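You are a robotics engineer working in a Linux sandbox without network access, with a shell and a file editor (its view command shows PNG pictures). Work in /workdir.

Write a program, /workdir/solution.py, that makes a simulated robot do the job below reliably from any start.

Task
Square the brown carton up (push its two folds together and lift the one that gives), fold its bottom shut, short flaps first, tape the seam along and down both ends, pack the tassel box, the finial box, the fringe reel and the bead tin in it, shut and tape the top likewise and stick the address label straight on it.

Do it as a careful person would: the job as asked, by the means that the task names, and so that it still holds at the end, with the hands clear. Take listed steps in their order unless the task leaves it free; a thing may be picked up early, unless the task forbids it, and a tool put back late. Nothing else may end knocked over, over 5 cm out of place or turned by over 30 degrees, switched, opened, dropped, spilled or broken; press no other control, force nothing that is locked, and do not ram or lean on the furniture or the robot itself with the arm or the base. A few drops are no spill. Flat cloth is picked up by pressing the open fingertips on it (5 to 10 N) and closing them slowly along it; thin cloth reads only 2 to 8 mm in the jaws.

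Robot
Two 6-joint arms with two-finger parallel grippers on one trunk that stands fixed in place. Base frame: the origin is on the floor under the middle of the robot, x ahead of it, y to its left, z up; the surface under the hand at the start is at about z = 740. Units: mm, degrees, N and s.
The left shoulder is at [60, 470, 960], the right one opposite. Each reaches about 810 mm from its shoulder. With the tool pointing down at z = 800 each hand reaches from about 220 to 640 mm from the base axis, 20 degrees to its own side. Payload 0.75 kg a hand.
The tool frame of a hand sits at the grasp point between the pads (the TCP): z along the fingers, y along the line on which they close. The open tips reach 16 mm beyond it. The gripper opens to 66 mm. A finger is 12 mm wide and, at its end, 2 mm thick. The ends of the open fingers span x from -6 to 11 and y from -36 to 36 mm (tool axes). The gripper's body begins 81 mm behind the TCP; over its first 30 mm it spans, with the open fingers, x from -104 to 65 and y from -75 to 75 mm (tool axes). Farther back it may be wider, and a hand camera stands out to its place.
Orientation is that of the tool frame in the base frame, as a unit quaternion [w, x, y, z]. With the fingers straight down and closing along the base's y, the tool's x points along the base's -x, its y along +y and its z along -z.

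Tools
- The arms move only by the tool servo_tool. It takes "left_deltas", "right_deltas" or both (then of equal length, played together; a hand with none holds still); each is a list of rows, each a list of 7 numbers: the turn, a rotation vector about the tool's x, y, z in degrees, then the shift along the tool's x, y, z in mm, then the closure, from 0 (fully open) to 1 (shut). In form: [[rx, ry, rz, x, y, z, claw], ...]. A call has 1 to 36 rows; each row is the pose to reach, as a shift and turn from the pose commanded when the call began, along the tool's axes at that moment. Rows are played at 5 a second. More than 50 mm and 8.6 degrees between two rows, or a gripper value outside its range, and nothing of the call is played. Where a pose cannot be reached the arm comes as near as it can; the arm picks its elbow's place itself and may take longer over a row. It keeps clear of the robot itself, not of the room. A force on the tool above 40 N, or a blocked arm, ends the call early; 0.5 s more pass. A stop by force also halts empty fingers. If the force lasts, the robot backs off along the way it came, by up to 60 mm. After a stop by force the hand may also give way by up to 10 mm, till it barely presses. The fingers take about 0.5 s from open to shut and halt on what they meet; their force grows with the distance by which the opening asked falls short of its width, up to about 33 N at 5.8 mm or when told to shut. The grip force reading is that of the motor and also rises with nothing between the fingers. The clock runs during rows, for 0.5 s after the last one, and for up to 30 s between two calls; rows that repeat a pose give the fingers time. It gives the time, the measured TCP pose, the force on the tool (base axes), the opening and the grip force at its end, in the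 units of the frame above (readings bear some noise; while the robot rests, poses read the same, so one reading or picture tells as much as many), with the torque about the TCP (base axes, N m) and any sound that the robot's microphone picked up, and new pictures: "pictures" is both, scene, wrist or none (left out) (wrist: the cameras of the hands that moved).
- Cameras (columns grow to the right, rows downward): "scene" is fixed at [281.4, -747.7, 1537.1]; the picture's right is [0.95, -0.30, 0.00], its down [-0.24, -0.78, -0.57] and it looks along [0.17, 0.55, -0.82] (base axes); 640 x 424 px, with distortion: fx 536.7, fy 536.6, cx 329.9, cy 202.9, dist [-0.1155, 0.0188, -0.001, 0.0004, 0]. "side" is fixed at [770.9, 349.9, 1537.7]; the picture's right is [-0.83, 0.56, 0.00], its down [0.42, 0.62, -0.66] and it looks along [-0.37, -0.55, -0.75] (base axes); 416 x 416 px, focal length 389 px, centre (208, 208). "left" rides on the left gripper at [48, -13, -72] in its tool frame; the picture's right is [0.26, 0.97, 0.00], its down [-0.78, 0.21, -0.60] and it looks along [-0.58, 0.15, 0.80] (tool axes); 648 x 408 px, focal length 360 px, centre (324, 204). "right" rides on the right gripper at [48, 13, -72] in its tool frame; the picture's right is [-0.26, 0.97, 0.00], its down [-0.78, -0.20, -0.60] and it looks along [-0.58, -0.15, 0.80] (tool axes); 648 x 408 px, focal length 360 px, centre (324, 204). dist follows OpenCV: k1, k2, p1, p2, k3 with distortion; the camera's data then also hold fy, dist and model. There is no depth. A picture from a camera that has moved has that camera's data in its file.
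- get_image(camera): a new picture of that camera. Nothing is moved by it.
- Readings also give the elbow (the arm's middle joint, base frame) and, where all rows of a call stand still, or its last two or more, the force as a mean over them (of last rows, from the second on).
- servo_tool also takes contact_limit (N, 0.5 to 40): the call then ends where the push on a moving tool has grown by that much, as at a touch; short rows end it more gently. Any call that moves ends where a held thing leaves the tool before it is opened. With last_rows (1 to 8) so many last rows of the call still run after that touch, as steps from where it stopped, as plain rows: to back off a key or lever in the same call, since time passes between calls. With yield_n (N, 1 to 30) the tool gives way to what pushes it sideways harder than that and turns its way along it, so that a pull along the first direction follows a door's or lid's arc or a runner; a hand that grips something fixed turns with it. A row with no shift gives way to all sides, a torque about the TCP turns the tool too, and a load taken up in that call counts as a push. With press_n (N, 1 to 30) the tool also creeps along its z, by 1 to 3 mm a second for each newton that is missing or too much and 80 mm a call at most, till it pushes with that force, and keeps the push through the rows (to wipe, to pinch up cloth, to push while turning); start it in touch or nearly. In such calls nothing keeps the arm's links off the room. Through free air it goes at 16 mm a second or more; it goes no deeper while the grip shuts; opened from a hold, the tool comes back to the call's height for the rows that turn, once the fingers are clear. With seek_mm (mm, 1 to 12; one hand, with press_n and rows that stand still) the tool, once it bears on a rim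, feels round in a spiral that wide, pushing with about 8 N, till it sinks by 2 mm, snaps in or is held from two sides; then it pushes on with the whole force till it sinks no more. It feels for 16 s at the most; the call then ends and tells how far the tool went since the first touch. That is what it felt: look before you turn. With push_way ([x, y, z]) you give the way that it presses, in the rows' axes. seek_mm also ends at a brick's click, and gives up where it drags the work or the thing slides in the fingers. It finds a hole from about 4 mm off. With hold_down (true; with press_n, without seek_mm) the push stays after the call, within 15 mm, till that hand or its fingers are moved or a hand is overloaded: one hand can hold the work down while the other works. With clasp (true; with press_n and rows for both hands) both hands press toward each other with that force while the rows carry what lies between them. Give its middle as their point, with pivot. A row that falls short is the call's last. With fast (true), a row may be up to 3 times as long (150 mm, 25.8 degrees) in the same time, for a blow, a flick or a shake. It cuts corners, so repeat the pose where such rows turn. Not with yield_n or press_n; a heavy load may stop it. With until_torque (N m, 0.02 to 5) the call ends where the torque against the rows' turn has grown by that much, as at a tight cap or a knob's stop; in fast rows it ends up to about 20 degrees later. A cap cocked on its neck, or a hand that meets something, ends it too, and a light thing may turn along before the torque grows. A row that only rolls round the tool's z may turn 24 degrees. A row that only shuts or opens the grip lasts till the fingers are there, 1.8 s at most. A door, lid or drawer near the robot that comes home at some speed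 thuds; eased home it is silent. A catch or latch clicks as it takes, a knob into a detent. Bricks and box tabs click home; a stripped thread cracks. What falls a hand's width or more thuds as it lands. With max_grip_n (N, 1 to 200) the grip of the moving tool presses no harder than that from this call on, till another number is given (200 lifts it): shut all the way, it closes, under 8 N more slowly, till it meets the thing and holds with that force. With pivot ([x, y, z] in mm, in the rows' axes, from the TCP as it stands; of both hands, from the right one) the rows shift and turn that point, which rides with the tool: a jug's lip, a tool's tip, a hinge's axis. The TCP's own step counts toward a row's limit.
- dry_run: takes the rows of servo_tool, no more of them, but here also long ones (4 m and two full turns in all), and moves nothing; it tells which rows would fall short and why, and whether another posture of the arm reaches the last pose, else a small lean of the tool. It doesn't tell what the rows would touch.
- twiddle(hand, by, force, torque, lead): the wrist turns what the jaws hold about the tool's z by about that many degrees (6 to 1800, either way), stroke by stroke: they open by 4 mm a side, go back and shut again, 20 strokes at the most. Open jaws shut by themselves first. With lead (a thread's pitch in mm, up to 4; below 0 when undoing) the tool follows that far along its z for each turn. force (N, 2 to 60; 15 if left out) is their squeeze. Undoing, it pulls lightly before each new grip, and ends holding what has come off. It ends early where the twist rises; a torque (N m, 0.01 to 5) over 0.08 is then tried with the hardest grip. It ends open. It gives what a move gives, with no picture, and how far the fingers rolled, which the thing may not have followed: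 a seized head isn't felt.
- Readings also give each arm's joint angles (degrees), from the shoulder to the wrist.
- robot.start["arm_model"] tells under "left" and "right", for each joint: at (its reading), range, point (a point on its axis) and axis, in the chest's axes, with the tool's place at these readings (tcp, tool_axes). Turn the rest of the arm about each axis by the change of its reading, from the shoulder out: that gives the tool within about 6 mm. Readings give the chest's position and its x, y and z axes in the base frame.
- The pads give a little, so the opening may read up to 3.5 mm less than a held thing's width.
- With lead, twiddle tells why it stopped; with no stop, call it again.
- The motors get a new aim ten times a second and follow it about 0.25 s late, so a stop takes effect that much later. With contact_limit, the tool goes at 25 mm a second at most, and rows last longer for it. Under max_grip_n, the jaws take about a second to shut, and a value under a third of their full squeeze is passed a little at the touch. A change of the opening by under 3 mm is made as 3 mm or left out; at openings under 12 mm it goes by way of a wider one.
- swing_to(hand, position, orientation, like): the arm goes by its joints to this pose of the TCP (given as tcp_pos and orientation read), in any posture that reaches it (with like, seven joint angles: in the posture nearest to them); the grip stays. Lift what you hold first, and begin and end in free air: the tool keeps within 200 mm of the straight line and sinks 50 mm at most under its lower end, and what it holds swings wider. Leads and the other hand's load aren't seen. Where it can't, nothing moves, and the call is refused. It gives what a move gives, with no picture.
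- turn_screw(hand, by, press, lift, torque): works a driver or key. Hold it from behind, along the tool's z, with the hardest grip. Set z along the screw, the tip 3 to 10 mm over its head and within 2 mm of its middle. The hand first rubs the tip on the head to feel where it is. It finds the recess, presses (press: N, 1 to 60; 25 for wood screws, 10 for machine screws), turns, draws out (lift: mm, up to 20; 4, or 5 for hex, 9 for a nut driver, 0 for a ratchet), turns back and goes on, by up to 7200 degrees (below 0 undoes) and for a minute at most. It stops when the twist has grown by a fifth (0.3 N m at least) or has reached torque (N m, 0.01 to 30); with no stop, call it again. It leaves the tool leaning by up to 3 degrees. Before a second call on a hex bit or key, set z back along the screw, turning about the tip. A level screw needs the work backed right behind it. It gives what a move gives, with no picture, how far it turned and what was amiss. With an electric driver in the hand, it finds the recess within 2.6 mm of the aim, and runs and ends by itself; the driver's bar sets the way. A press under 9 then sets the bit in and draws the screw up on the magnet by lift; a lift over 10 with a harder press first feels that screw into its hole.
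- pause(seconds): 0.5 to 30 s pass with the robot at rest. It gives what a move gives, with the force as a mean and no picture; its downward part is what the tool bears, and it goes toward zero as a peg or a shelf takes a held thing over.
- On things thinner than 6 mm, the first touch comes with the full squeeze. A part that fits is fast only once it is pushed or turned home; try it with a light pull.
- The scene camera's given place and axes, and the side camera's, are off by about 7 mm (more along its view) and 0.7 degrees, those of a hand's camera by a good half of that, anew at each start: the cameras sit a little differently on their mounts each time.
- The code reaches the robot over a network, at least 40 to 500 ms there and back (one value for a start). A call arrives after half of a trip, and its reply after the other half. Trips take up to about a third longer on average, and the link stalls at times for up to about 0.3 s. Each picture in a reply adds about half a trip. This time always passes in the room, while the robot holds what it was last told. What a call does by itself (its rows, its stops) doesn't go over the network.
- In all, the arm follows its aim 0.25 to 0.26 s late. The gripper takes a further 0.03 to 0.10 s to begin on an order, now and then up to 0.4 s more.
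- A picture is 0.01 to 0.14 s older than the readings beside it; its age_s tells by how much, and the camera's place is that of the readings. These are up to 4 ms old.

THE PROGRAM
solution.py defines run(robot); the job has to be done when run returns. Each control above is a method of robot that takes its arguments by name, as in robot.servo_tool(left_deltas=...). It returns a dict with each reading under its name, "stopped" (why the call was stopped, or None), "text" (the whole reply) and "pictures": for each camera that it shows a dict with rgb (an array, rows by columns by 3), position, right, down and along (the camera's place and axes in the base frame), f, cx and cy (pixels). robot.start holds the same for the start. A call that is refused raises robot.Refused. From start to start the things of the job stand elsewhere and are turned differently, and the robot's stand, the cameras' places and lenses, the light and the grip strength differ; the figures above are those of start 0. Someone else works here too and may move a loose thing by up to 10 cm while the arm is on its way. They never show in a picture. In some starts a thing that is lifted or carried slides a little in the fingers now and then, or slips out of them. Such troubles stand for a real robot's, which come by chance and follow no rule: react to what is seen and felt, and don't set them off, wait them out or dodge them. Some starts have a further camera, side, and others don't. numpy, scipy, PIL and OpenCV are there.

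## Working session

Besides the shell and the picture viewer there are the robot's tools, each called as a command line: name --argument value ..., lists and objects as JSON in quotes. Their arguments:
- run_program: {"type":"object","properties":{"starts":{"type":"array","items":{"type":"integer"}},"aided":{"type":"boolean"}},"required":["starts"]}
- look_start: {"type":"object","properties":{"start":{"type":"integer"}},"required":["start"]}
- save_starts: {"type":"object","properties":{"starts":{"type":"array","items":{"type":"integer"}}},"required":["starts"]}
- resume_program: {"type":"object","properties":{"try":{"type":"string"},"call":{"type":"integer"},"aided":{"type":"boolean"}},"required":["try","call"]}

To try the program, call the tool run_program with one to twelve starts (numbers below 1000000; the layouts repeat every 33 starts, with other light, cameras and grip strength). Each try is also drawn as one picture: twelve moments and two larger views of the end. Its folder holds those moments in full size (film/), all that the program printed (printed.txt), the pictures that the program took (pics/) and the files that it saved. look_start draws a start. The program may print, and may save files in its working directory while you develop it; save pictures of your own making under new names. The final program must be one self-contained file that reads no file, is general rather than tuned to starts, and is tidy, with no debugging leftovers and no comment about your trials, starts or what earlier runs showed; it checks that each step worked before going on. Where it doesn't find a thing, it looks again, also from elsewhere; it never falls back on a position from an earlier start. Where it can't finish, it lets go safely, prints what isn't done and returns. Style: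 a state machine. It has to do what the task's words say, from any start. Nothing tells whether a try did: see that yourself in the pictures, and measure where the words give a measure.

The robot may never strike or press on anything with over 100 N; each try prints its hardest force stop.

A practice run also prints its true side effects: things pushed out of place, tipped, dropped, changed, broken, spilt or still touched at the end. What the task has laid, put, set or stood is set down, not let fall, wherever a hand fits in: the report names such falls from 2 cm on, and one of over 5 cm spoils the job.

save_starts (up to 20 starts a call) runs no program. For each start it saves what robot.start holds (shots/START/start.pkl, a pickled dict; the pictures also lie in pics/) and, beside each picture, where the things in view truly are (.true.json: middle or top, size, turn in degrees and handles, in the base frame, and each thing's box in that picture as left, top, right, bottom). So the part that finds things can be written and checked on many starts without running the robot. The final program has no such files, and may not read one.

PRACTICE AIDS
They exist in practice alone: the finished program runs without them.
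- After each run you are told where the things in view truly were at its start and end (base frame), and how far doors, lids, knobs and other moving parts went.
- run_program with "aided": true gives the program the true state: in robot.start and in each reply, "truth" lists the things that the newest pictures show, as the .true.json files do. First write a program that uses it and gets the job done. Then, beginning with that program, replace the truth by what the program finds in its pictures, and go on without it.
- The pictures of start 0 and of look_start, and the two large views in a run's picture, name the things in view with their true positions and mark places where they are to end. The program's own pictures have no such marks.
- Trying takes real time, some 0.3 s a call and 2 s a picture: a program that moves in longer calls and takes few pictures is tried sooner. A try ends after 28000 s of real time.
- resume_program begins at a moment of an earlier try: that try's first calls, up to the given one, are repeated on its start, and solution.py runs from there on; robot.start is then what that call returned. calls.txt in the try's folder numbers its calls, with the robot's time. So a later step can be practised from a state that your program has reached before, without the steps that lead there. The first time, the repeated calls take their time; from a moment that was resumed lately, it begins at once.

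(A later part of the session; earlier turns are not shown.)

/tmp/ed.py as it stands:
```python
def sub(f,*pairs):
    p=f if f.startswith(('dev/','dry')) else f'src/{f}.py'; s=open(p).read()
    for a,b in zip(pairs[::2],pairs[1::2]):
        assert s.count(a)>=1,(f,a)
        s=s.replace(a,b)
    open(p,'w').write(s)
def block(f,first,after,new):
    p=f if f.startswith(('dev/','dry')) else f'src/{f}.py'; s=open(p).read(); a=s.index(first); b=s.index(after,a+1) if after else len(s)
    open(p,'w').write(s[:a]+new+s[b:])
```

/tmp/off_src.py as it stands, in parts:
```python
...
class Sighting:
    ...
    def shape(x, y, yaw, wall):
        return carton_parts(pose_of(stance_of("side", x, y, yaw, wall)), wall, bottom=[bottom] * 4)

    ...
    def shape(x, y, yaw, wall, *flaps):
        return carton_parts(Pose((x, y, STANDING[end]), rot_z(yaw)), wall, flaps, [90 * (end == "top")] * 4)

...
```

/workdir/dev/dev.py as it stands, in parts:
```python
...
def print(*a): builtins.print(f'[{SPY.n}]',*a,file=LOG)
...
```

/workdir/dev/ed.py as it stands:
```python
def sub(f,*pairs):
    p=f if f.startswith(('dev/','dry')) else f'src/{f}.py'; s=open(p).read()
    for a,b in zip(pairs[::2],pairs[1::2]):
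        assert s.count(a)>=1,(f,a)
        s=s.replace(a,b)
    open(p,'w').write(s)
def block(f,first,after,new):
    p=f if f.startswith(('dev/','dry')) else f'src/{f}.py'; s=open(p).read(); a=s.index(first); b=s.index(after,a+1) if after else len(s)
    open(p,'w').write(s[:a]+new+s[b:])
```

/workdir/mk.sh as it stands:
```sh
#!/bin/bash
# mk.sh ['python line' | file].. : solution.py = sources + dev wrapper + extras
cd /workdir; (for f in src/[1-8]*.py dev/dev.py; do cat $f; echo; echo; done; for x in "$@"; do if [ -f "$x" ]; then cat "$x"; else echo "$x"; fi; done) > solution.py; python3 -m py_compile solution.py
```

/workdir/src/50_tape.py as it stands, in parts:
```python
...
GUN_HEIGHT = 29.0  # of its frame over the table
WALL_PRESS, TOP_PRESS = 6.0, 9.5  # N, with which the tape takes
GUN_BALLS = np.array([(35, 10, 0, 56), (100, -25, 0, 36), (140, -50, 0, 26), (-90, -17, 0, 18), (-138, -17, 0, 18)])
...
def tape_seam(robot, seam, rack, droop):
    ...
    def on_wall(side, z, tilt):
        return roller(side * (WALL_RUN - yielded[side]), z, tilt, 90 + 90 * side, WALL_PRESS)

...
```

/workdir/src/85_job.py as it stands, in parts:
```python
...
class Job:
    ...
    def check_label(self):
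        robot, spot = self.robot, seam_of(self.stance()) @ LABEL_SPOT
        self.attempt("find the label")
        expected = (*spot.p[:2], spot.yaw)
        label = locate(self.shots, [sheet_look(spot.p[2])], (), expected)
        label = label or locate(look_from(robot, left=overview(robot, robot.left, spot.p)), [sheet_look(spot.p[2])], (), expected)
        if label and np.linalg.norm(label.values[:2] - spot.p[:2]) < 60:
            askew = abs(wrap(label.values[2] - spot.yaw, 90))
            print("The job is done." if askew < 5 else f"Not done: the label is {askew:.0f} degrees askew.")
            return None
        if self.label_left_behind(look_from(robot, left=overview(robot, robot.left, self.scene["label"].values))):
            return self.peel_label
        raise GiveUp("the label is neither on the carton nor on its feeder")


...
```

```bash
cd /workdir && cat src/38_survey.py src/39_scene.py src/60_goods.py src/70_label.py
```

```text
# ---------------------------------------------------------------- looking round

SURVEY = (  # for the left and the right camera: its place, the spot on the table that it looks at, its roll
    (((280, 230, 1300), (390, 0), 120), ((450, -510, 1300), (430, -400), -120)),
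    (((280, 240, 1260), (370, 180), 90), ((330, -250, 1300), (510, -170), -120)),
    (((400, 20, 1010), (490, -110), 90), ((500, -380, 1180), (390, -110), -120)),
    (((490, 160, 1020), (410, -10), 120), ((390, -370, 1040), (490, -310), -150)),
    (((250, 320, 1000), (470, -100), -150), ((490, -200, 1010), (440, -120), 30)),
    (((350, 50, 1050), (450, 90), -120), ((270, -620, 1010), (400, -180), -120)),
    (((440, 340, 990), (450, -120), 150), ((250, -140, 990), (450, -230), 60)))
LOOKOUTS = {"left": ((330, 290), (540, 230), (340, 60), (540, 20), (400, -130)),
            "right": ((540, -640), (420, -520), (520, -330), (400, -130))}  # spots that are searched from above


def snap(robot, arm):
    other = robot.other(arm)
    return Shot(arm, robot.link.get_image(camera=arm.name)["pictures"][arm.name], other.balls(other.read))


def look_from(robot, **poses):
    robot.travel(**{name: [Way(pose, OPENING)] for name, pose in poses.items()})
    return [snap(robot, robot.arms[name]) for name in poses]


def stand_by(robot, arm):
    """Takes a hand out of the other one's way, unless it is high up on its own side."""
    _, y, z = arm.aimed.p
    if -arm.side * y < 280 or z < 950:
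        robot.travel(**{arm.name: [Way(tip_at((340, -380 * arm.side, 1000), aim(20 * arm.side, 15)), OPENING)]})


def look_round(robot):
    """Pictures from many postures, taken well over whatever stands on the table."""
    robot.things["unseen"] = Solid(Pose(TABLE * UP), block((500, 0, 40), (800, 1800, 90)))
    shots = []
    for pair in SURVEY:
        shots += look_from(robot, **{name: view(robot.arms[name], eye, (*target, TABLE), roll)
                                     for name, (eye, target, roll) in zip(HANDS, pair)})
    del robot.things["unseen"]
    return shots


def best_view(robot, arm, eye, target):
    """Of the hand's poses with the camera at the eye, the one that suits the arm."""
    def worth(pose):
        q = arm.best_track([pose])[0]
        return min(arm.room(q), q[4] - 10, robot.clearance(arm, q) / 2, 20) - np.abs(q - arm.goal).max() / 30

    return max((view(arm, eye, target, roll) for roll in range(-180, 180, 30)), key=worth)


def overview(robot, arm, spot, height=480):
    """The hand's pose for a look down on a spot (x, y) of the table."""
    target = vec(*spot[:2], TABLE)
    back = (arm.shoulder - target) * (1, 1, 0)
    return best_view(robot, arm, target + unit(back) * max(np.linalg.norm(back) - 430, 60) + height * UP, target)


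def carton_view(robot, arm, middle, ahead=-40, aside=360, up=340):
    """The hand's pose for a look at the carton from its own side."""
    return best_view(robot, arm, middle + (ahead, -aside * arm.side, up), middle)


def calibrate(shots, arms):
    """Finds the errors of the arms' readings: those with which all pictures agree on where the things lie."""
    spotted = {name: spot(shots[:4], LOOKS[name], count=1)[0] for name in ("carton", "label", "tassel box", "fringe reel")}
    things = [thing for name, (score, thing) in spotted.items() if name == "carton" or score > 0.45]
    fit(shots[:4], things, (48, 32), arms)
    for count in range(4, len(shots) + 1, 2):
        fit(shots[:count], things, (24, 12), arms)
    if agreement(fit(shots, things[:1], (6,), arms, things))[1] < 0.6:
        raise Trouble("the pictures do not agree on a flat carton")
    seen = {"carton": things[0]}
    for name in [name for name in LOOKS if name not in seen]:
        thing = locate([shot for shot in shots if shot.camera().R[2, 2] < -0.75], [LOOKS[name]], list(seen.values()))
        if thing:
            seen[name] = thing
    fit(shots, list(seen.values()), (6, 4, 4), arms)
    return seen
class Scene:
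    """The things as they were last seen; the robot keeps clear of them."""

    def __init__(self, robot):
        self.robot, self.things = robot, {}

    def __getitem__(self, name):
        return self.things[name]

    def note(self, name, thing):
        self.things[name] = thing
        self.robot.things[name] = Solid(thing.place, *map(thing.place.inverse(), thing.parts()))

    def forget(self, name):
        self.things.pop(name, None)
        self.robot.things.pop(name, None)

    def others(self, name):
        return [thing for other, thing in self.things.items() if other != name]

    def see(self, name, shots, looks=None):
        """Seeks a thing in these pictures, first where it should be; tells whether it is there."""
        expected = self[name].values[:3] if name in self.things else None
        thing = locate(shots, looks or [LOOKS[name]], self.others(name), expected)
        if thing:
            self.note(name, thing)
        return thing is not None

    def search(self, name, looks=None):
        """Looks down on where a thing was last seen, then on one spot of the table after another; gives the pictures."""
        hands = HANDS[::-1] if name == "tape gun" else HANDS
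        spots = [(hand, spot) for hand in hands for spot in LOOKOUTS[hand]]
        if name in self.things:
            spots.insert(0, (hands[0], self[name].values[:2]))
        for hand, spot in spots:
            arm = self.robot.arms[hand]
            if not arm.busy:
                shots = look_from(self.robot, **{hand: overview(self.robot, arm, spot)})
                if self.see(name, shots, looks):
                    return shots
        raise Trouble(f"the {name} is nowhere to be seen")

    def confirm(self, names):
        """Looks whether these things still lie where they were seen, and seeks those that do not."""
        robot, shots = self.robot, []
        for name in names:
            if name in self.things and not any(shot.shows(self[name].place.p) for shot in shots):
                stand_by(robot, robot.right)
                shots += look_from(robot, left=overview(robot, robot.left, self[name].place.p))
            if not (shots and self.see(name, shots)):
                self.search(name)

    def approach(self, name, go_near):
        """Gives a thing's place once a last look shows it where `go_near`, which gives the hand it used, has gone.

        If that look cannot make it out, two looks from afar will do.
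        """
        if name not in self.things:
            self.search(name)
        looks = 0
        for _ in range(6):
            before = self[name].place
            sure = self.see(name, [snap(self.robot, go_near(before))]) or looks > 1
            if not sure:
                self.search(name)
            still = before.apart(self[name].place)[0] < 10 and abs(wrap(before.yaw - self[name].place.yaw, 180)) < 10
            if sure and still:
                return self[name].place
            looks = (looks + 1) * still
        raise Trouble(f"the {name} does not keep still")
# ---------------------------------------------------------------- the goods

GENTLE_GRIP, FULL_GRIP = 12, 200
HOLD_DEPTH = 25.0  # how far the fingertips reach down a good's sides
HOLD_LEAN = 15.0
FLOOR = TABLE + 2 * CARD
STOWAGE = {"tassel box": (1, None), "finial box": (-1, None), "fringe reel": (1, "tassel box"), "bead tin": (-1, "finial box")}
STOW_ACROSS, STOW_TILT = 37.0, 18.0


def good_way(name, place, above=0.0, gap=None, lean=HOLD_LEAN):
    return Way(place @ tip_at((0, 0, GOODS[name][2] - HOLD_DEPTH + above), aim(0, lean)), gap=gap)


class Hold:
    """A good in one hand's fingers, which lean along it."""

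    def __init__(self, robot, name, arm, lean):
        self.robot, self.name, self.arm, self.lean = robot, name, arm, lean

    def way(self, place, above=0.0, gap=None):
        return good_way(self.name, place, above, gap, self.lean)

    def turns(self, place):
        """The good's place, turned in each way in which the hand can take it."""
        length, width, _ = GOODS[self.name]
        return [place @ Pose((0, 0, 0), rot_z(angle)) for angle in range(0, 360, 180 if length > width else 15)]

    def ease(self, place):
        """Over 0 if the joints have room and the hand is clear of the neighbours."""
        arm = self.arm
        track = max(arm.postures([self.way(place, above).pose for above in (0, 65)]), key=lambda track: track[0][4])
        free = self.robot.clearance(arm, track[0], leave_out=(self.name, "table"))
        return min(arm.track_room(track) - 5, np.abs(track[:, 4]).min() - 5, free, 15)

    def best_turn(self, place):
        outward = azimuth(place.p - self.arm.shoulder)
        return max(self.turns(place), key=lambda turned: self.ease(turned) - abs(wrap(turned.yaw - outward)) / 30)

    def hover(self, place):
        place = self.best_turn(place)
        self.robot.travel(**{self.arm.name: [self.way(place, 65, OPENING), self.way(place)]})

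    def pick(self, place):
        """Takes the good from under the hand and lifts it a little."""
        robot, arm = self.robot, self.arm
        length, width, height = GOODS[self.name]
        place = min(self.turns(place), key=lambda turned: self.way(turned).pose.apart(arm.aimed)[1])
        robot.go(arm, self.way(place, 40), self.way(place), speed=70)
        robot.move({arm.name: Way(gap=0)}, {"rows": 5}, max_grip_n=GENTLE_GRIP)
        if not -11 < arm.gap - width < 4:
            let_go(robot, arm, OPENING)
            raise Trouble(f"the {self.name} is not between the fingers")
        arm.held = arm.gap
        arm.carried = np.array([(x, 0, TIP - HOLD_DEPTH + height / 2, width * 0.6) for x in (-length / 4, length / 4)])
        robot.go(arm, self.way(place, 60), speed=100)

    def put(self, place):
        """Sets the good down, unless something is felt in the way; tells which."""
        robot, arm, place = self.robot, self.arm, self.best_turn(place)
        robot.travel(**{arm.name: [self.way(place, 55), self.way(place)]})
        robot.move({arm.name: self.way(place, 16)}, {"rows": 1}, speed=60)
        free = arm.lag[2] < 9
        if free:
            robot.go(arm, self.way(place, -2), speed=30)
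            let_go(robot, arm, OPENING)
        robot.go(arm, self.way(place, 65), speed=100)
        return free

    @property
    def fit_to_stow(self):
        return self.arm is self.robot.left and self.lean == HOLD_LEAN


def hold_for(robot, name, place):
    """The hold that a good is stowed in, or else one that reaches it."""
    holds = [Hold(robot, name, arm, lean) for arm in (robot.left, robot.right) for lean in (HOLD_LEAN, 25, 35)]
    return max(holds, key=lambda hold: min(hold.ease(hold.best_turn(place)), 0))


def let_go(robot, arm, gap):
    arm.empty()
    arm.gap_goal = arm.gap
    robot.move({arm.name: Way(gap=gap)}, {"rows": 3}, max_grip_n=FULL_GRIP)


def stow(robot, name, stance):
    """Sets the good that is held into the carton.

    A box on either side and a round good on each box leave the short flaps room to be bent down inside.
    The hand is nearly as wide as the carton, so it keeps to the middle and tilts the good to its side.
    """
    def way(above):
        return good_way(name, place.shifted(above * UP), lean=HOLD_LEAN + above * 0.07)

    arm, (side, under) = robot.left, STOWAGE[name]
    floor = Pose((*stance[:2], FLOOR), rot_z(stance[3] + 180))
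    level = (GOODS[under][2] if under else 0) + GOODS[name][1] / 2 * cos_sin(STOW_TILT)[1]
    place = floor @ Pose((0, side * STOW_ACROSS, level), rot_x(side * STOW_TILT))
    column = [way(above) for above in np.linspace(215 - level, 12, 5)]
    try:
        robot.travel(left=column)
        robot.go(arm, *column[1:], speed=90)
        robot.go(arm, way(-2), speed=30)
        let_go(robot, arm, arm.gap + 14)
    except Slip:
        if (np.abs(floor.inverse()(arm.pose.p)[:2]) > (80, 55)).any():
            raise
        let_go(robot, arm, 40)
        column = [way for way in column if way.pose.p[2] > arm.pose.p[2] - 5]
    robot.go(arm, *column[::-1], speed=120)
# ---------------------------------------------------------------- the label
# The label's frame: origin amid it, x along it from the end that stands out over the feeder, z up.

LABEL_HOLD = 14.0  # how far the fingertips reach onto the free end
LABEL_PITCH = 12.0
LABEL_DROOP = 25.0  # degrees by which it hangs from the fingers
LABEL_SPOT = Pose((8, -41, CARD / 2), rot_z(180))  # in the seam's frame: on the far long flap, along the seam
PEELING = ((35, 0), (0, 0), (55, 8), (75, 35), (80, 110))  # back and up from the label's place
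LAYING = ((0, 90), (0, 22), (60, 45), (110, 110))


def label_way(label, grip, back, up, gap=None):
    return Way(label @ Pose((-back, 0, up)) @ grip, gap)


def label_grip(robot, label, spot):
    """The left hand's pose in the label's frame, with one finger over its free end and one under it; and the room it has."""
    def ease(grip):
        peeling, laying = (max(arm.postures(finely([label_way(place, grip, *step).pose for step in steps])), key=arm.track_room)
                           for place, steps in ((label, PEELING), (spot, LAYING)))
        free = min(robot.clearance(arm, q, leave_out=("table", "label")) for q in peeling)
        room = min(min(arm.track_room(track) + 5, np.abs(track[:, 4]).min() - 5) for track in (peeling, laying))
        return min(room, free, 15) - abs(azimuth(grip.R[:, 2])) / 20 - 3 * (peeling[0, 4] * laying[0, 4] < 0)

    arm = robot.left
    grip = max((tip_at((LABEL_HOLD - LABEL[0] / 2, 0, 0), rot_y(LABEL_PITCH) @ aim(skew, 90, roll))
                for skew, roll in product(range(-50, 31, 10), (90, -90))), key=ease)
    return grip, ease(grip)


def hover_over_label(robot, place):
    robot.travel(left=[Way(overview(robot, robot.left, place.p, 300), OPENING)])
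    return robot.left


def take_label(robot, label, grip):
    """Peels the label off its feeder."""
    arm = robot.left
    before, at, *away = path = [label_way(label, grip, *step) for step in PEELING]
    before.gap = 26
    robot.travel(left=path)
    robot.go(arm, at, speed=40)
    robot.set_gap(arm, 0, rows=4)
    robot.go(arm, *away[:-1], speed=40)
    robot.go(arm, away[-1], speed=95)
    arm.held, arm.carried = 0.1, np.array([(*grip.inverse()((along, 0, 0)), 45) for along in (-10, 25)])


def show_label(robot, spot, grip):
    """Brings the left hand over the spot; gives the right camera's picture, and whether it has the label in the fingers."""
    robot.travel(left=[label_way(spot, grip, *step) for step in LAYING])
    shot, = look_from(robot, right=carton_view(robot, robot.right, spot.p))
    sheet = spot @ Pose((LABEL_HOLD - LABEL[0] / 2, 0, LAYING[0][1]), rot_y(LABEL_DROOP))
    points = sheet(list(product(range(35, 90, 10), range(-24, 25, 12), [0])))
    return shot, sample(shot.tinted("white"), shot.project(points)).mean() > 0.5


def stick_label(robot, spot, grip):
    """Lays the label down; the right hand pins its far end while the left one slips out, then dabs it on."""
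    def dab(along, height, push=0.0):
        return Way(spot @ tip_at((along, 0, height + 3), aim(180, 30)), gap=40, push=-push * UP)

    left, right = robot.left, robot.right
    left.carried = np.zeros((0, 4))
    robot.travel(right=[dab(90, 90), dab(-45, 0)])
    robot.go(left, label_way(spot, grip, -2, 50), label_way(spot, grip, 0, 22), speed=40)
    robot.go(right, dab(44, 25), speed=100)
    robot.move({"right": dab(44, 0)}, {"right": dab(44, 0, 7), "rows": 3},
               {"left": label_way(spot, grip, 0, 28, 14), "rows": 3},
               {"left": label_way(spot, grip, 30, 28)}, {"left": label_way(spot, grip, 60, 45)}, speed=30)
    left.empty()
    robot.go(left, label_way(spot, grip, 110, 110), speed=100)
    legs = []
    for here, there in ((44, 22), (22, 0), (0, -22), (-22, -44)):
        legs += [{"right": dab(here, 10), "rows": 2}, {"right": dab(there, 10)}, {"right": dab(there, 0, 7), "rows": 3}, {"rows": 1}]
    robot.move(*legs, {"right": dab(-44, 10), "rows": 2}, {"right": dab(-30, 70)}, speed=70)
```

```bash
cd /workdir && ls runs/071_start15/pics | head -30; ls v | head -50; cat pic.py
```

```text
000_left.json
000_left.png
000_right.json
000_right.png
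000_scene.json
000_scene.png
000_side.json
000_side.png
005_left.json
005_left.png
006_right.json
006_right.png
008_left.json
008_left.png
009_right.json
009_right.png
012_left.json
012_left.png
013_right.json
013_right.png
015_left.json
015_left.png
016_right.json
016_right.png
019_left.json
019_left.png
020_right.json
020_right.png
023_left.json
023_left.png
a.png
b.png
c.png
m.png
s0_left.png
s0_right.png
s0_scene.png
s0_side.png
scenes.png
# pic.py RUN call.. [-c cols] [-s scale]: montage of the pictures taken at these calls -> v/m.png
import sys,glob,re; from mont import mont
def files(run):
    calls=[int(l.split()[0]) for l in open(f'/workdir/runs/{run}/calls.txt') if 'get_image' in l]
    f=sorted((x for x in glob.glob(f'/workdir/runs/{run}/pics/*.png') if not x.split('/')[-1].startswith('000')),key=lambda x:int(x.split('/')[-1].split('_')[0]))
    return dict(zip(calls[-len(f):],f))
if __name__=='__main__':
    a=sys.argv[1:]; cols,sc=2,1.0; out=[]
    while a:
        x=a.pop(0)
        if x=='-c': cols=int(a.pop(0))
        elif x=='-s': sc=float(a.pop(0))
        elif 'start' in x: F=files(x)
        else: out.append(F[int(x)])
    mont('/workdir/v/m.png',out,cols,sc)
```

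```bash
cd /workdir && python3 - <<'E'
import cv2,numpy as np,glob
a=cv2.imread('runs/071_start15/pics/000_scene.png'); print(a.shape)
b=cv2.imread('runs/071_start15/pics/009_right.png'); c=cv2.imread('runs/071_start15/pics/012_left.png'); d=cv2.imread('runs/071_start15/pics/013_right.png')
A=cv2.resize(a[40:320,390:640],None,fx=2.9,fy=2.9,interpolation=cv2.INTER_CUBIC)
B=np.vstack([b,c]); B=cv2.resize(B,(B.shape[1]*A.shape[0]//B.shape[0],A.shape[0]))
cv2.imwrite('v/a.png',np.hstack([A,B]))
E
```

```text
(424, 640, 3)
```

View /workdir/v/a.png

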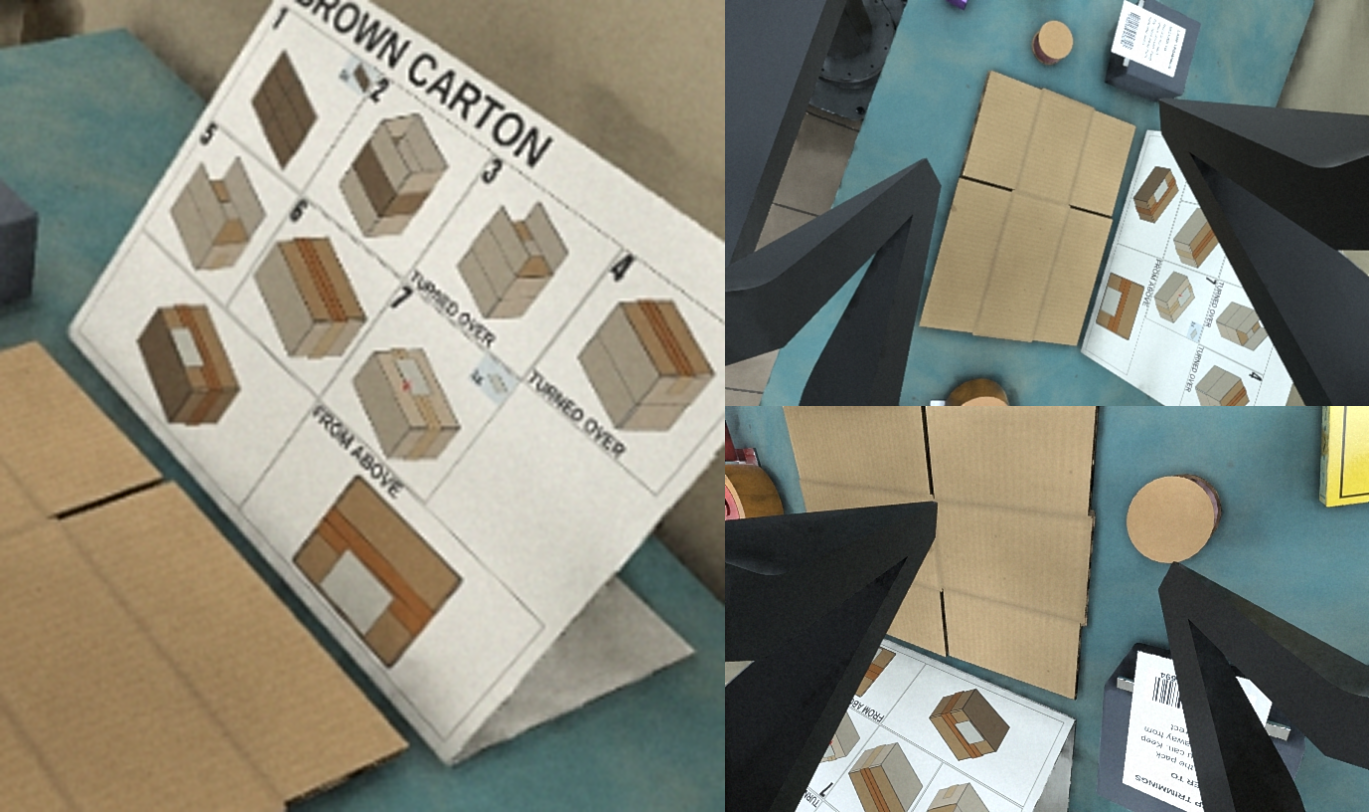

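```bash
cd /workdir && python3 - <<'E'
exec(open('dev/ed.py').read())
sub('50_tape','WALL_PRESS, TOP_PRESS = 6.0, 9.5  # N, with which the tape takes','WALL_PRESS, TOP_PRESS = {-1: 6.0, 1: 7.0}, 9.5  # N, with which the tape takes; on the first wall it is not yet braced',
 '90 + 90 * side, WALL_PRESS)','90 + 90 * side, WALL_PRESS[side])')
sub('85_job','''            print("The job is done." if askew < 5 else f"Not done: the label is {askew:.0f} degrees askew.")
            return None
''','''            print("The job is done." if askew < 5 else f"Not done: the label is {askew:.0f} degrees askew.")
            return self.withdraw
''')
E
grep -n "def withdraw" -A 14 src/85_job.py; ./mk.sh
```

```text
66:    def withdraw(self):
67-        """Puts down what is held and takes the hands away."""
68-        self.recover()
69-        with suppress(Trouble):
70-            if self.holding():
71-                self.set_aside()
72-            if self.holding_gun():
73-                self.lay_gun_down()
74-        for arm in self.robot.arms.values():
75-            with suppress(Trouble):
76-                if not arm.held:
77-                    stand_by(self.robot, arm)
78-
79-    # The carton
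80-
```

run_program --starts '[33,34,36,38,39,42,43,44,45,46,47,51]' --aided true

```text
start 33: the program ran to its end; ended at 1206 s after 534 calls; force stops 0; side effects: none; picture: runs/075_start33/film.png
truly, at the start (base frame, mm): brown carton middle [435.0, -215.0, 742.0], turned -90.0 degrees; tassel box middle [320.0, -10.0, 755.0], turned -2.0 degrees; brown carton inside top [390.0, -215.0, 828.0], turned -90.0 degrees; finial box middle [403.0, 46.0, 757.0], turned 93.0 degrees; fringe reel middle [416.0, -36.0, 759.0], turned -8.0 degrees; bead tin middle [416.0, 168.0, 757.0], turned 120.0 degrees; address label middle [540.0, 30.0, 815.0], turned -90.0 degrees; brown carton back wall middle [435.0, -385.0, 752.0], turned to 178.0 degrees (shut 90.0, open 0.0); brown carton back bottom flap middle [341.0, -385.0, 752.0], turned to 0.0 degrees (shut 90.0, open 0.0); brown carton right wall middle [435.0, -420.0, 745.0], turned to 2.0 degrees (shut 90.0, open 0.0); brown carton back top flap middle [529.0, -385.0, 752.0], turned to 0.0 degrees (shut 90.0, open 0.0); label feeder middle [566.0, 30.0, 777.0], turned -90.0 degrees; brown carton right bottom flap middle [345.0, -420.0, 745.0], turned to -0.0 degrees (shut 90.0, open 0.0); brown carton right top flap middle [525.0, -420.0, 745.0], turned to -0.0 degrees (shut 90.0, open 0.0); brown carton left wall middle [435.0, -180.0, 749.0], turned to 2.0 degrees (shut 90.0, open 0.0); brown carton front bottom flap middle [341.0, -215.0, 742.0], turned to 0.0 degrees (shut 90.0, open 0.0)
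truly, at the end (base frame, mm): brown carton middle [449.0, -100.0, 792.0], turned -49.0 degrees; address label middle [404.0, -121.0, 845.0], turned -139.0 degrees; brown carton right top flap middle [434.0, -213.0, 839.0], turned to 90.0 degrees (shut 90.0, open 0.0); brown carton back top flap middle [347.0, -181.0, 843.0], turned to 90.3 degrees (shut 90.0, open 0.0); brown carton right wall middle [461.0, -247.0, 792.0], turned to 91.4 degrees (shut 90.0, open 0.0); brown carton back wall middle [314.0, -209.0, 792.0], turned to 88.6 degrees (shut 90.0, open 0.0); red tape gun middle [468.0, -635.0, 769.0], turned 5.0 degrees; brown carton front top flap middle [416.0, -128.0, 843.0], turned to 90.3 degrees (shut 90.0, open 0.0); brown carton left top flap middle [330.0, -95.0, 838.0], turned to 91.6 degrees (shut 90.0, open 0.0)
truly, parts that move: brown carton back wall turns from 90 (shut) to 0 (open) degrees: 178 at the start, 45 to 178 on the way, 88.6 at the end; brown carton back bottom flap turns from 90 (shut) to 0 (open) degrees: 0 at the start, 0 to 90.3 on the way, 90.1 at the end; brown carton right wall turns from 90 (shut) to 0 (open) degrees: 2 at the start, 2 to 135 on the way, 91.4 at the end; brown carton back top flap turns from 90 (shut) to 0 (open) degrees: 0 at the start, -4 to 90.3 on the way, 90.3 at the end; brown carton right bottom flap turns from 90 (shut) to 0 (open) degrees: -0 at the start, -0 to 159 on the way, 89.7 at the end; brown carton right top flap turns from 90 (shut) to 0 (open) degrees: -0 at the start, -0 to 158.4 on the way, 90 at the end; brown carton left wall turns from 90 (shut) to 0 (open) degrees: 2 at the start, 2 to 135 on the way, 91.4 at the end; brown carton front bottom flap turns from 90 (shut) to 0 (open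) degrees: 0 at the start, 0 to 90.3 on the way, 90.1 at the end

start 34: the program ran to its end; ended at 843 s after 397 calls; force stops 0; side effects: none; picture: runs/075_start34/film.png
truly, at the start (base frame, mm): brown carton middle [485.0, -115.0, 742.0], turned -90.0 degrees; tassel box middle [329.0, 63.0, 755.0], turned 105.0 degrees; brown carton inside top [440.0, -115.0, 828.0], turned -90.0 degrees; finial box middle [423.0, 146.0, 757.0], turned -171.0 degrees; fringe reel middle [537.0, 74.0, 759.0], turned 151.0 degrees; bead tin middle [382.0, 258.0, 757.0], turned -120.0 degrees; address label middle [531.0, 193.0, 815.0], turned -78.0 degrees; brown carton left bottom flap middle [395.0, -80.0, 749.0], turned to 0.0 degrees (shut 90.0, open 0.0); brown carton front bottom flap middle [391.0, -115.0, 742.0], turned to 0.0 degrees (shut 90.0, open 0.0); brown carton left wall middle [485.0, -80.0, 749.0], turned to 2.0 degrees (shut 90.0, open 0.0); brown carton back bottom flap middle [391.0, -285.0, 752.0], turned to 0.0 degrees (shut 90.0, open 0.0); brown carton right bottom flap middle [395.0, -320.0, 745.0], turned to -0.0 degrees (shut 90.0, open 0.0); brown carton back wall middle [485.0, -285.0, 752.0], turned to 178.0 degrees (shut 90.0, open 0.0); brown carton left top flap middle [575.0, -80.0, 749.0], turned to 0.0 degrees (shut 90.0, open 0.0); brown carton front top flap middle [579.0, -115.0, 742.0], turned to 0.0 degrees (shut 90.0, open 0.0); brown carton right wall middle [485.0, -320.0, 745.0], turned to 2.0 degrees (shut 90.0, open 0.0)
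truly, at the end (base frame, mm): brown carton middle [449.0, -94.0, 792.0], turned -43.0 degrees; address label middle [406.0, -119.0, 845.0], turned -133.0 degrees; brown carton right top flap middle [447.0, -209.0, 839.0], turned to 90.0 degrees (shut 90.0, open 0.0); brown carton back top flap middle [357.0, -186.0, 843.0], turned to 90.2 degrees (shut 90.0, open 0.0); label feeder middle [556.0, 198.0, 777.0], turned -78.0 degrees; brown carton back wall middle [328.0, -218.0, 792.0], turned to 88.6 degrees (shut 90.0, open 0.0); brown carton right wall middle [477.0, -239.0, 792.0], turned to 91.4 degrees (shut 90.0, open 0.0); red tape gun middle [570.0, -473.0, 769.0], turned 3.0 degrees; brown carton front top flap middle [420.0, -125.0, 843.0], turned to 90.3 degrees (shut 90.0, open 0.0); brown carton left top flap middle [330.0, -103.0, 838.0], turned to 91.2 degrees (shut 90.0, open 0.0)
truly, parts that move: brown carton left bottom flap turns from 90 (shut) to 0 (open) degrees: 0 at the start, 0 to 167.3 on the way, 89.8 at the end; brown carton front bottom flap turns from 90 (shut) to 0 (open) degrees: 0 at the start, 0 to 90.3 on the way, 90.2 at the end; brown carton left wall turns from 90 (shut) to 0 (open) degrees: 2 at the start, 2 to 135 on the way, 91.4 at the end; brown carton back bottom flap turns from 90 (shut) to 0 (open) degrees: 0 at the start, 0 to 90.3 on the way, 90.1 at the end; brown carton right bottom flap turns from 90 (shut) to 0 (open) degrees: -0 at the start, -0 to 159.3 on the way, 89.7 at the end; brown carton back wall turns from 90 (shut) to 0 (open) degrees: 178 at the start, 45 to 178 on the way, 88.6 at the end; brown carton left top flap turns from 90 (shut) to 0 (open) degrees: 0 at the start, 0 to 167.7 on the way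, 91.2 at the end; brown carton front top flap turns from 90 (shut) to 0 (open) degrees: 0 at the start, 0 to 90.3 on the way, 90.3 at the end

start 36: the program ran to its end; ended at 822 s after 388 calls; force stops 0; side effects: none; picture: runs/075_start36/film.png
truly, at the start (base frame, mm): brown carton middle [386.0, -198.0, 742.0], turned -74.0 degrees; tassel box middle [387.0, 140.0, 755.0], turned 95.0 degrees; brown carton inside top [343.0, -211.0, 828.0], turned -74.0 degrees; finial box middle [305.0, 8.0, 757.0], turned -101.0 degrees; fringe reel middle [281.0, 139.0, 759.0], turned 21.0 degrees; bead tin middle [426.0, 30.0, 757.0], turned 106.0 degrees; address label middle [524.0, 100.0, 815.0], turned -82.0 degrees; label feeder middle [550.0, 103.0, 777.0], turned -82.0 degrees; brown carton back wall middle [434.0, -361.0, 752.0], turned to 178.0 degrees (shut 90.0, open 0.0); brown carton left wall middle [376.0, -164.0, 749.0], turned to 2.0 degrees (shut 90.0, open 0.0); brown carton left top flap middle [462.0, -139.0, 749.0], turned to 0.0 degrees (shut 90.0, open 0.0); brown carton back bottom flap middle [344.0, -388.0, 752.0], turned to 0.0 degrees (shut 90.0, open 0.0); brown carton right wall middle [444.0, -395.0, 745.0], turned to 2.0 degrees (shut 90.0, open 0.0); brown carton back top flap middle [524.0, -335.0, 752.0], turned to 0.0 degrees (shut 90.0, open 0.0); brown carton right bottom flap middle [357.0, -420.0, 745.0], turned to -0.0 degrees (shut 90.0, open 0.0); brown carton right top flap middle [530.0, -370.0, 745.0], turned to -0.0 degrees (shut 90.0, open 0.0)
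truly, at the end (base frame, mm): brown carton middle [458.0, -102.0, 792.0], turned -45.0 degrees; address label middle [418.0, -125.0, 845.0], turned -135.0 degrees; brown carton right top flap middle [451.0, -217.0, 839.0], turned to 90.0 degrees (shut 90.0, open 0.0); brown carton back top flap middle [362.0, -191.0, 843.0], turned to 90.3 degrees (shut 90.0, open 0.0); brown carton back wall middle [332.0, -221.0, 792.0], turned to 88.7 degrees (shut 90.0, open 0.0); brown carton right wall middle [480.0, -249.0, 792.0], turned to 91.3 degrees (shut 90.0, open 0.0); red tape gun middle [490.0, -642.0, 769.0], turned -4.0 degrees; label feeder middle [550.0, 103.0, 777.0], turned -82.0 degrees; brown carton front top flap middle [427.0, -133.0, 843.0], turned to 90.3 degrees (shut 90.0, open 0.0); brown carton left top flap middle [339.0, -107.0, 838.0], turned to 91.3 degrees (shut 90.0, open 0.0)
truly, parts that move: brown carton back wall turns from 90 (shut) to 0 (open) degrees: 178 at the start, 45 to 178 on the way, 88.7 at the end; brown carton left wall turns from 90 (shut) to 0 (open) degrees: 2 at the start, 2 to 135 on the way, 91.3 at the end; brown carton left top flap turns from 90 (shut) to 0 (open) degrees: 0 at the start, 0 to 167.9 on the way, 91.3 at the end; brown carton back bottom flap turns from 90 (shut) to 0 (open) degrees: 0 at the start, 0 to 90.3 on the way, 90.2 at the end; brown carton right wall turns from 90 (shut) to 0 (open) degrees: 2 at the start, 2 to 135 on the way, 91.3 at the end; brown carton back top flap turns from 90 (shut) to 0 (open) degrees: 0 at the start, -2.5 to 90.3 on the way, 90.3 at the end; brown carton right bottom flap turns from 90 (shut) to 0 (open) degrees: -0 at the start, -0 to 159 on the way, 89.7 at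 the end; brown carton right top flap turns from 90 (shut) to 0 (open) degrees: -0 at the start, -0 to 159.2 on the way, 90 at the end

start 38: the program ran to its end; ended at 913 s after 403 calls; force stops 0; side effects: none; picture: runs/075_start38/film.png
truly, at the start (base frame, mm): tassel box middle [337.0, 8.0, 755.0], turned 41.0 degrees; brown carton inside top [440.0, -165.0, 828.0], turned -90.0 degrees; finial box middle [376.0, 153.0, 757.0], turned -154.0 degrees; fringe reel middle [458.0, 59.0, 759.0], turned 89.0 degrees; bead tin middle [528.0, 212.0, 757.0], turned 35.0 degrees; address label middle [590.0, 80.0, 815.0], turned -90.0 degrees; brown carton left bottom flap middle [395.0, -130.0, 749.0], turned to 0.0 degrees (shut 90.0, open 0.0); brown carton front bottom flap middle [391.0, -165.0, 742.0], turned to 0.0 degrees (shut 90.0, open 0.0); brown carton back bottom flap middle [391.0, -335.0, 752.0], turned to 0.0 degrees (shut 90.0, open 0.0); brown carton left wall middle [485.0, -130.0, 749.0], turned to 2.0 degrees (shut 90.0, open 0.0); brown carton right bottom flap middle [395.0, -370.0, 745.0], turned to -0.0 degrees (shut 90.0, open 0.0); brown carton back wall middle [485.0, -335.0, 752.0], turned to 178.0 degrees (shut 90.0, open 0.0); brown carton right wall middle [485.0, -370.0, 745.0], turned to 2.0 degrees (shut 90.0, open 0.0); brown carton left top flap middle [575.0, -130.0, 749.0], turned to 0.0 degrees (shut 90.0, open 0.0); brown carton front top flap middle [579.0, -165.0, 742.0], turned to 0.0 degrees (shut 90.0, open 0.0); label feeder middle [616.0, 80.0, 777.0], turned -90.0 degrees
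truly, at the end (base frame, mm): brown carton middle [456.0, -94.0, 792.0], turned -40.0 degrees; address label middle [415.0, -124.0, 845.0], turned -130.0 degrees; brown carton back top flap middle [368.0, -191.0, 843.0], turned to 90.3 degrees (shut 90.0, open 0.0); brown carton right top flap middle [459.0, -209.0, 839.0], turned to 90.0 degrees (shut 90.0, open 0.0); brown carton back wall middle [341.0, -224.0, 792.0], turned to 88.3 degrees (shut 90.0, open 0.0); red tape gun middle [510.0, -589.0, 769.0], turned 4.0 degrees; brown carton right wall middle [492.0, -238.0, 792.0], turned to 91.7 degrees (shut 90.0, open 0.0); brown carton front top flap middle [428.0, -128.0, 843.0], turned to 90.3 degrees (shut 90.0, open 0.0); brown carton left top flap middle [337.0, -110.0, 838.0], turned to 91.7 degrees (shut 90.0, open 0.0)
truly, parts that move: brown carton left bottom flap turns from 90 (shut) to 0 (open) degrees: 0 at the start, 0 to 167.5 on the way, 89.8 at the end; brown carton front bottom flap turns from 90 (shut) to 0 (open) degrees: 0 at the start, 0 to 90.3 on the way, 90.2 at the end; brown carton back bottom flap turns from 90 (shut) to 0 (open) degrees: 0 at the start, 0 to 90.3 on the way, 90.1 at the end; brown carton left wall turns from 90 (shut) to 0 (open) degrees: 2 at the start, 2 to 135 on the way, 91.7 at the end; brown carton right bottom flap turns from 90 (shut) to 0 (open) degrees: -0 at the start, -0 to 159.1 on the way, 89.7 at the end; brown carton back wall turns from 90 (shut) to 0 (open) degrees: 178 at the start, 45 to 178 on the way, 88.3 at the end; brown carton right wall turns from 90 (shut) to 0 (open) degrees: 2 at the start, 2 to 135 on the way, 91.7 at the end; brown carton left top flap turns from 90 (shut) to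 0 (open) degrees: 0 at the start, 0 to 167.4 on the way, 91.7 at the end

start 39: the program ran to its end; ended at 875 s after 385 calls; force stops 0; side effects: none; picture: runs/075_start39/film.png
truly, at the start (base frame, mm): brown carton middle [408.0, -126.0, 742.0], turned -73.0 degrees; tassel box middle [350.0, 69.0, 755.0], turned -109.0 degrees; brown carton inside top [366.0, -140.0, 828.0], turned -73.0 degrees; finial box middle [370.0, 190.0, 757.0], turned -118.0 degrees; fringe reel middle [504.0, 56.0, 759.0], turned 79.0 degrees; bead tin middle [479.0, 147.0, 757.0], turned 157.0 degrees; address label middle [617.0, 152.0, 815.0], turned -56.0 degrees; brown carton left bottom flap middle [312.0, -120.0, 749.0], turned to 0.0 degrees (shut 90.0, open 0.0); brown carton front bottom flap middle [319.0, -154.0, 742.0], turned to 0.0 degrees (shut 90.0, open 0.0); brown carton left wall middle [398.0, -93.0, 749.0], turned to 2.0 degrees (shut 90.0, open 0.0); brown carton left top flap middle [484.0, -66.0, 749.0], turned to 0.0 degrees (shut 90.0, open 0.0); brown carton front top flap middle [498.0, -99.0, 742.0], turned to 0.0 degrees (shut 90.0, open 0.0); label feeder middle [638.0, 167.0, 777.0], turned -56.0 degrees; brown carton back bottom flap middle [369.0, -316.0, 752.0], turned to 0.0 degrees (shut 90.0, open 0.0); brown carton back wall middle [459.0, -289.0, 752.0], turned to 178.0 degrees (shut 90.0, open 0.0)
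truly, at the end (base frame, mm): brown carton middle [455.0, -88.0, 792.0], turned -41.0 degrees; address label middle [414.0, -115.0, 845.0], turned -131.0 degrees; brown carton back top flap middle [367.0, -184.0, 843.0], turned to 90.3 degrees (shut 90.0, open 0.0); brown carton right top flap middle [458.0, -203.0, 839.0], turned to 90.1 degrees (shut 90.0, open 0.0); brown carton back wall middle [339.0, -217.0, 792.0], turned to 88.5 degrees (shut 90.0, open 0.0); brown carton right wall middle [489.0, -232.0, 792.0], turned to 91.5 degrees (shut 90.0, open 0.0); brown carton front top flap middle [427.0, -121.0, 843.0], turned to 90.3 degrees (shut 90.0, open 0.0); red tape gun middle [597.0, -558.0, 769.0], turned -21.0 degrees; brown carton left top flap middle [337.0, -102.0, 838.0], turned to 91.8 degrees (shut 90.0, open 0.0); label feeder middle [638.0, 167.0, 777.0], turned -56.0 degrees
truly, parts that move: brown carton left bottom flap turns from 90 (shut) to 0 (open) degrees: 0 at the start, 0 to 167.6 on the way, 89.8 at the end; brown carton front bottom flap turns from 90 (shut) to 0 (open) degrees: 0 at the start, -0.1 to 90.3 on the way, 90.2 at the end; brown carton left wall turns from 90 (shut) to 0 (open) degrees: 2 at the start, 2 to 135 on the way, 91.5 at the end; brown carton left top flap turns from 90 (shut) to 0 (open) degrees: 0 at the start, 0 to 167.7 on the way, 91.8 at the end; brown carton front top flap turns from 90 (shut) to 0 (open) degrees: 0 at the start, -0.1 to 90.3 on the way, 90.3 at the end; brown carton back bottom flap turns from 90 (shut) to 0 (open) degrees: 0 at the start, -0.1 to 90.4 on the way, 90.2 at the end; brown carton back wall turns from 90 (shut) to 0 (open) degrees: 178 at the start, 45 to 178 on the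 way, 88.5 at the end; brown carton back top flap turns from 90 (shut) to 0 (open) degrees: 0 at the start, -4.4 to 90.4 on the way, 90.3 at the end

start 42: the program ran to its end; ended at 939 s after 472 calls; force stops 0; side effects: none; picture: runs/075_start42/film.png
truly, at the start (base frame, mm): brown carton middle [555.0, -281.0, 742.0], turned -81.0 degrees; tassel box middle [414.0, -39.0, 755.0], turned 142.0 degrees; brown carton inside top [510.0, -288.0, 828.0], turned -81.0 degrees; finial box middle [413.0, 156.0, 757.0], turned -126.0 degrees; fringe reel middle [323.0, 134.0, 759.0], turned -106.0 degrees; bead tin middle [548.0, 14.0, 757.0], turned 92.0 degrees; address label middle [629.0, -55.0, 815.0], turned -92.0 degrees; brown carton left bottom flap middle [460.0, -260.0, 749.0], turned to 0.0 degrees (shut 90.0, open 0.0); brown carton front bottom flap middle [462.0, -296.0, 742.0], turned to 0.0 degrees (shut 90.0, open 0.0); pale spindle middle [510.0, 704.0, 791.0], turned -90.0 degrees; brown carton left wall middle [549.0, -247.0, 749.0], turned to 2.0 degrees (shut 90.0, open 0.0); brown carton back bottom flap middle [488.0, -463.0, 752.0], turned to 0.0 degrees (shut 90.0, open 0.0); pale spindle middle [510.0, 752.0, 791.0], turned -90.0 degrees; bulb block middle [405.0, 730.0, 751.0], turned -90.0 degrees; pale spindle middle [510.0, 800.0, 791.0], turned -90.0 degrees; brown carton back wall middle [580.0, -449.0, 752.0], turned to 178.0 degrees (shut 90.0, open 0.0)
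truly, at the end (base frame, mm): brown carton middle [451.0, -141.0, 792.0], turned -49.0 degrees; address label middle [408.0, -159.0, 845.0], turned -139.0 degrees; brown carton right top flap middle [438.0, -255.0, 839.0], turned to 90.0 degrees (shut 90.0, open 0.0); brown carton back top flap middle [351.0, -224.0, 843.0], turned to 90.2 degrees (shut 90.0, open 0.0); brown carton right wall middle [465.0, -288.0, 792.0], turned to 91.3 degrees (shut 90.0, open 0.0); brown carton back wall middle [318.0, -252.0, 792.0], turned to 88.7 degrees (shut 90.0, open 0.0); brown carton front top flap middle [419.0, -169.0, 843.0], turned to 90.3 degrees (shut 90.0, open 0.0); pale spindle middle [510.0, 704.0, 791.0], turned -90.0 degrees; red tape gun middle [551.0, -686.0, 769.0], turned 21.0 degrees; brown carton left top flap middle [332.0, -138.0, 838.0], turned to 91.3 degrees (shut 90.0, open 0.0); bulb block middle [405.0, 730.0, 751.0], turned -90.0 degrees
truly, parts that move: brown carton left bottom flap turns from 90 (shut) to 0 (open) degrees: 0 at the start, 0 to 167.6 on the way, 89.8 at the end; brown carton front bottom flap turns from 90 (shut) to 0 (open) degrees: 0 at the start, 0 to 90.3 on the way, 90.2 at the end; brown carton left wall turns from 90 (shut) to 0 (open) degrees: 2 at the start, 2 to 135 on the way, 91.3 at the end; brown carton back bottom flap turns from 90 (shut) to 0 (open) degrees: 0 at the start, 0 to 90.3 on the way, 90.2 at the end; brown carton back wall turns from 90 (shut) to 0 (open) degrees: 178 at the start, 45 to 178 on the way, 88.7 at the end; brown carton left top flap turns from 90 (shut) to 0 (open) degrees: 0 at the start, -0.7 to 167.7 on the way, 91.3 at the end; brown carton front top flap turns from 90 (shut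) to 0 (open) degrees: 0 at the start, 0 to 90.3 on the way, 90.3 at the end; brown carton back top flap turns from 90 (shut) to 0 (open) degrees: 0 at the start, -3.9 to 90.3 on the way, 90.2 at the end

start 43: the program ran to its end; ended at 1066 s after 482 calls; force stops 0; side effects: none; picture: runs/075_start43/film.png
truly, at the start (base frame, mm): brown carton middle [485.0, -165.0, 742.0], turned -90.0 degrees; tassel box middle [346.0, 2.0, 755.0], turned -172.0 degrees; brown carton inside top [440.0, -165.0, 828.0], turned -90.0 degrees; finial box middle [375.0, 125.0, 757.0], turned 3.0 degrees; fringe reel middle [489.0, -3.0, 759.0], turned 93.0 degrees; bead tin middle [409.0, 202.0, 757.0], turned -25.0 degrees; address label middle [590.0, 80.0, 815.0], turned -90.0 degrees; brown carton left bottom flap middle [395.0, -130.0, 749.0], turned to 0.0 degrees (shut 90.0, open 0.0); brown carton front bottom flap middle [391.0, -165.0, 742.0], turned to 0.0 degrees (shut 90.0, open 0.0); brown carton left wall middle [485.0, -130.0, 749.0], turned to 2.0 degrees (shut 90.0, open 0.0); brown carton back bottom flap middle [391.0, -335.0, 752.0], turned to 0.0 degrees (shut 90.0, open 0.0); brown carton back wall middle [485.0, -335.0, 752.0], turned to 178.0 degrees (shut 90.0, open 0.0); brown carton right bottom flap middle [395.0, -370.0, 745.0], turned to -0.0 degrees (shut 90.0, open 0.0); brown carton left top flap middle [575.0, -130.0, 749.0], turned to 0.0 degrees (shut 90.0, open 0.0); brown carton front top flap middle [579.0, -165.0, 742.0], turned to 0.0 degrees (shut 90.0, open 0.0); brown carton right wall middle [485.0, -370.0, 745.0], turned to 2.0 degrees (shut 90.0, open 0.0)
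truly, at the end (base frame, mm): brown carton middle [455.0, -93.0, 792.0], turned -41.0 degrees; address label middle [411.0, -120.0, 845.0], turned -132.0 degrees; brown carton right top flap middle [455.0, -208.0, 839.0], turned to 90.1 degrees (shut 90.0, open 0.0); brown carton back top flap middle [365.0, -188.0, 843.0], turned to 90.3 degrees (shut 90.0, open 0.0); brown carton back wall middle [337.0, -220.0, 792.0], turned to 88.7 degrees (shut 90.0, open 0.0); red tape gun middle [510.0, -586.0, 769.0], turned 5.0 degrees; brown carton right wall middle [487.0, -237.0, 792.0], turned to 91.3 degrees (shut 90.0, open 0.0); brown carton front top flap middle [426.0, -125.0, 843.0], turned to 90.3 degrees (shut 90.0, open 0.0); brown carton left top flap middle [336.0, -105.0, 838.0], turned to 91.7 degrees (shut 90.0, open 0.0)
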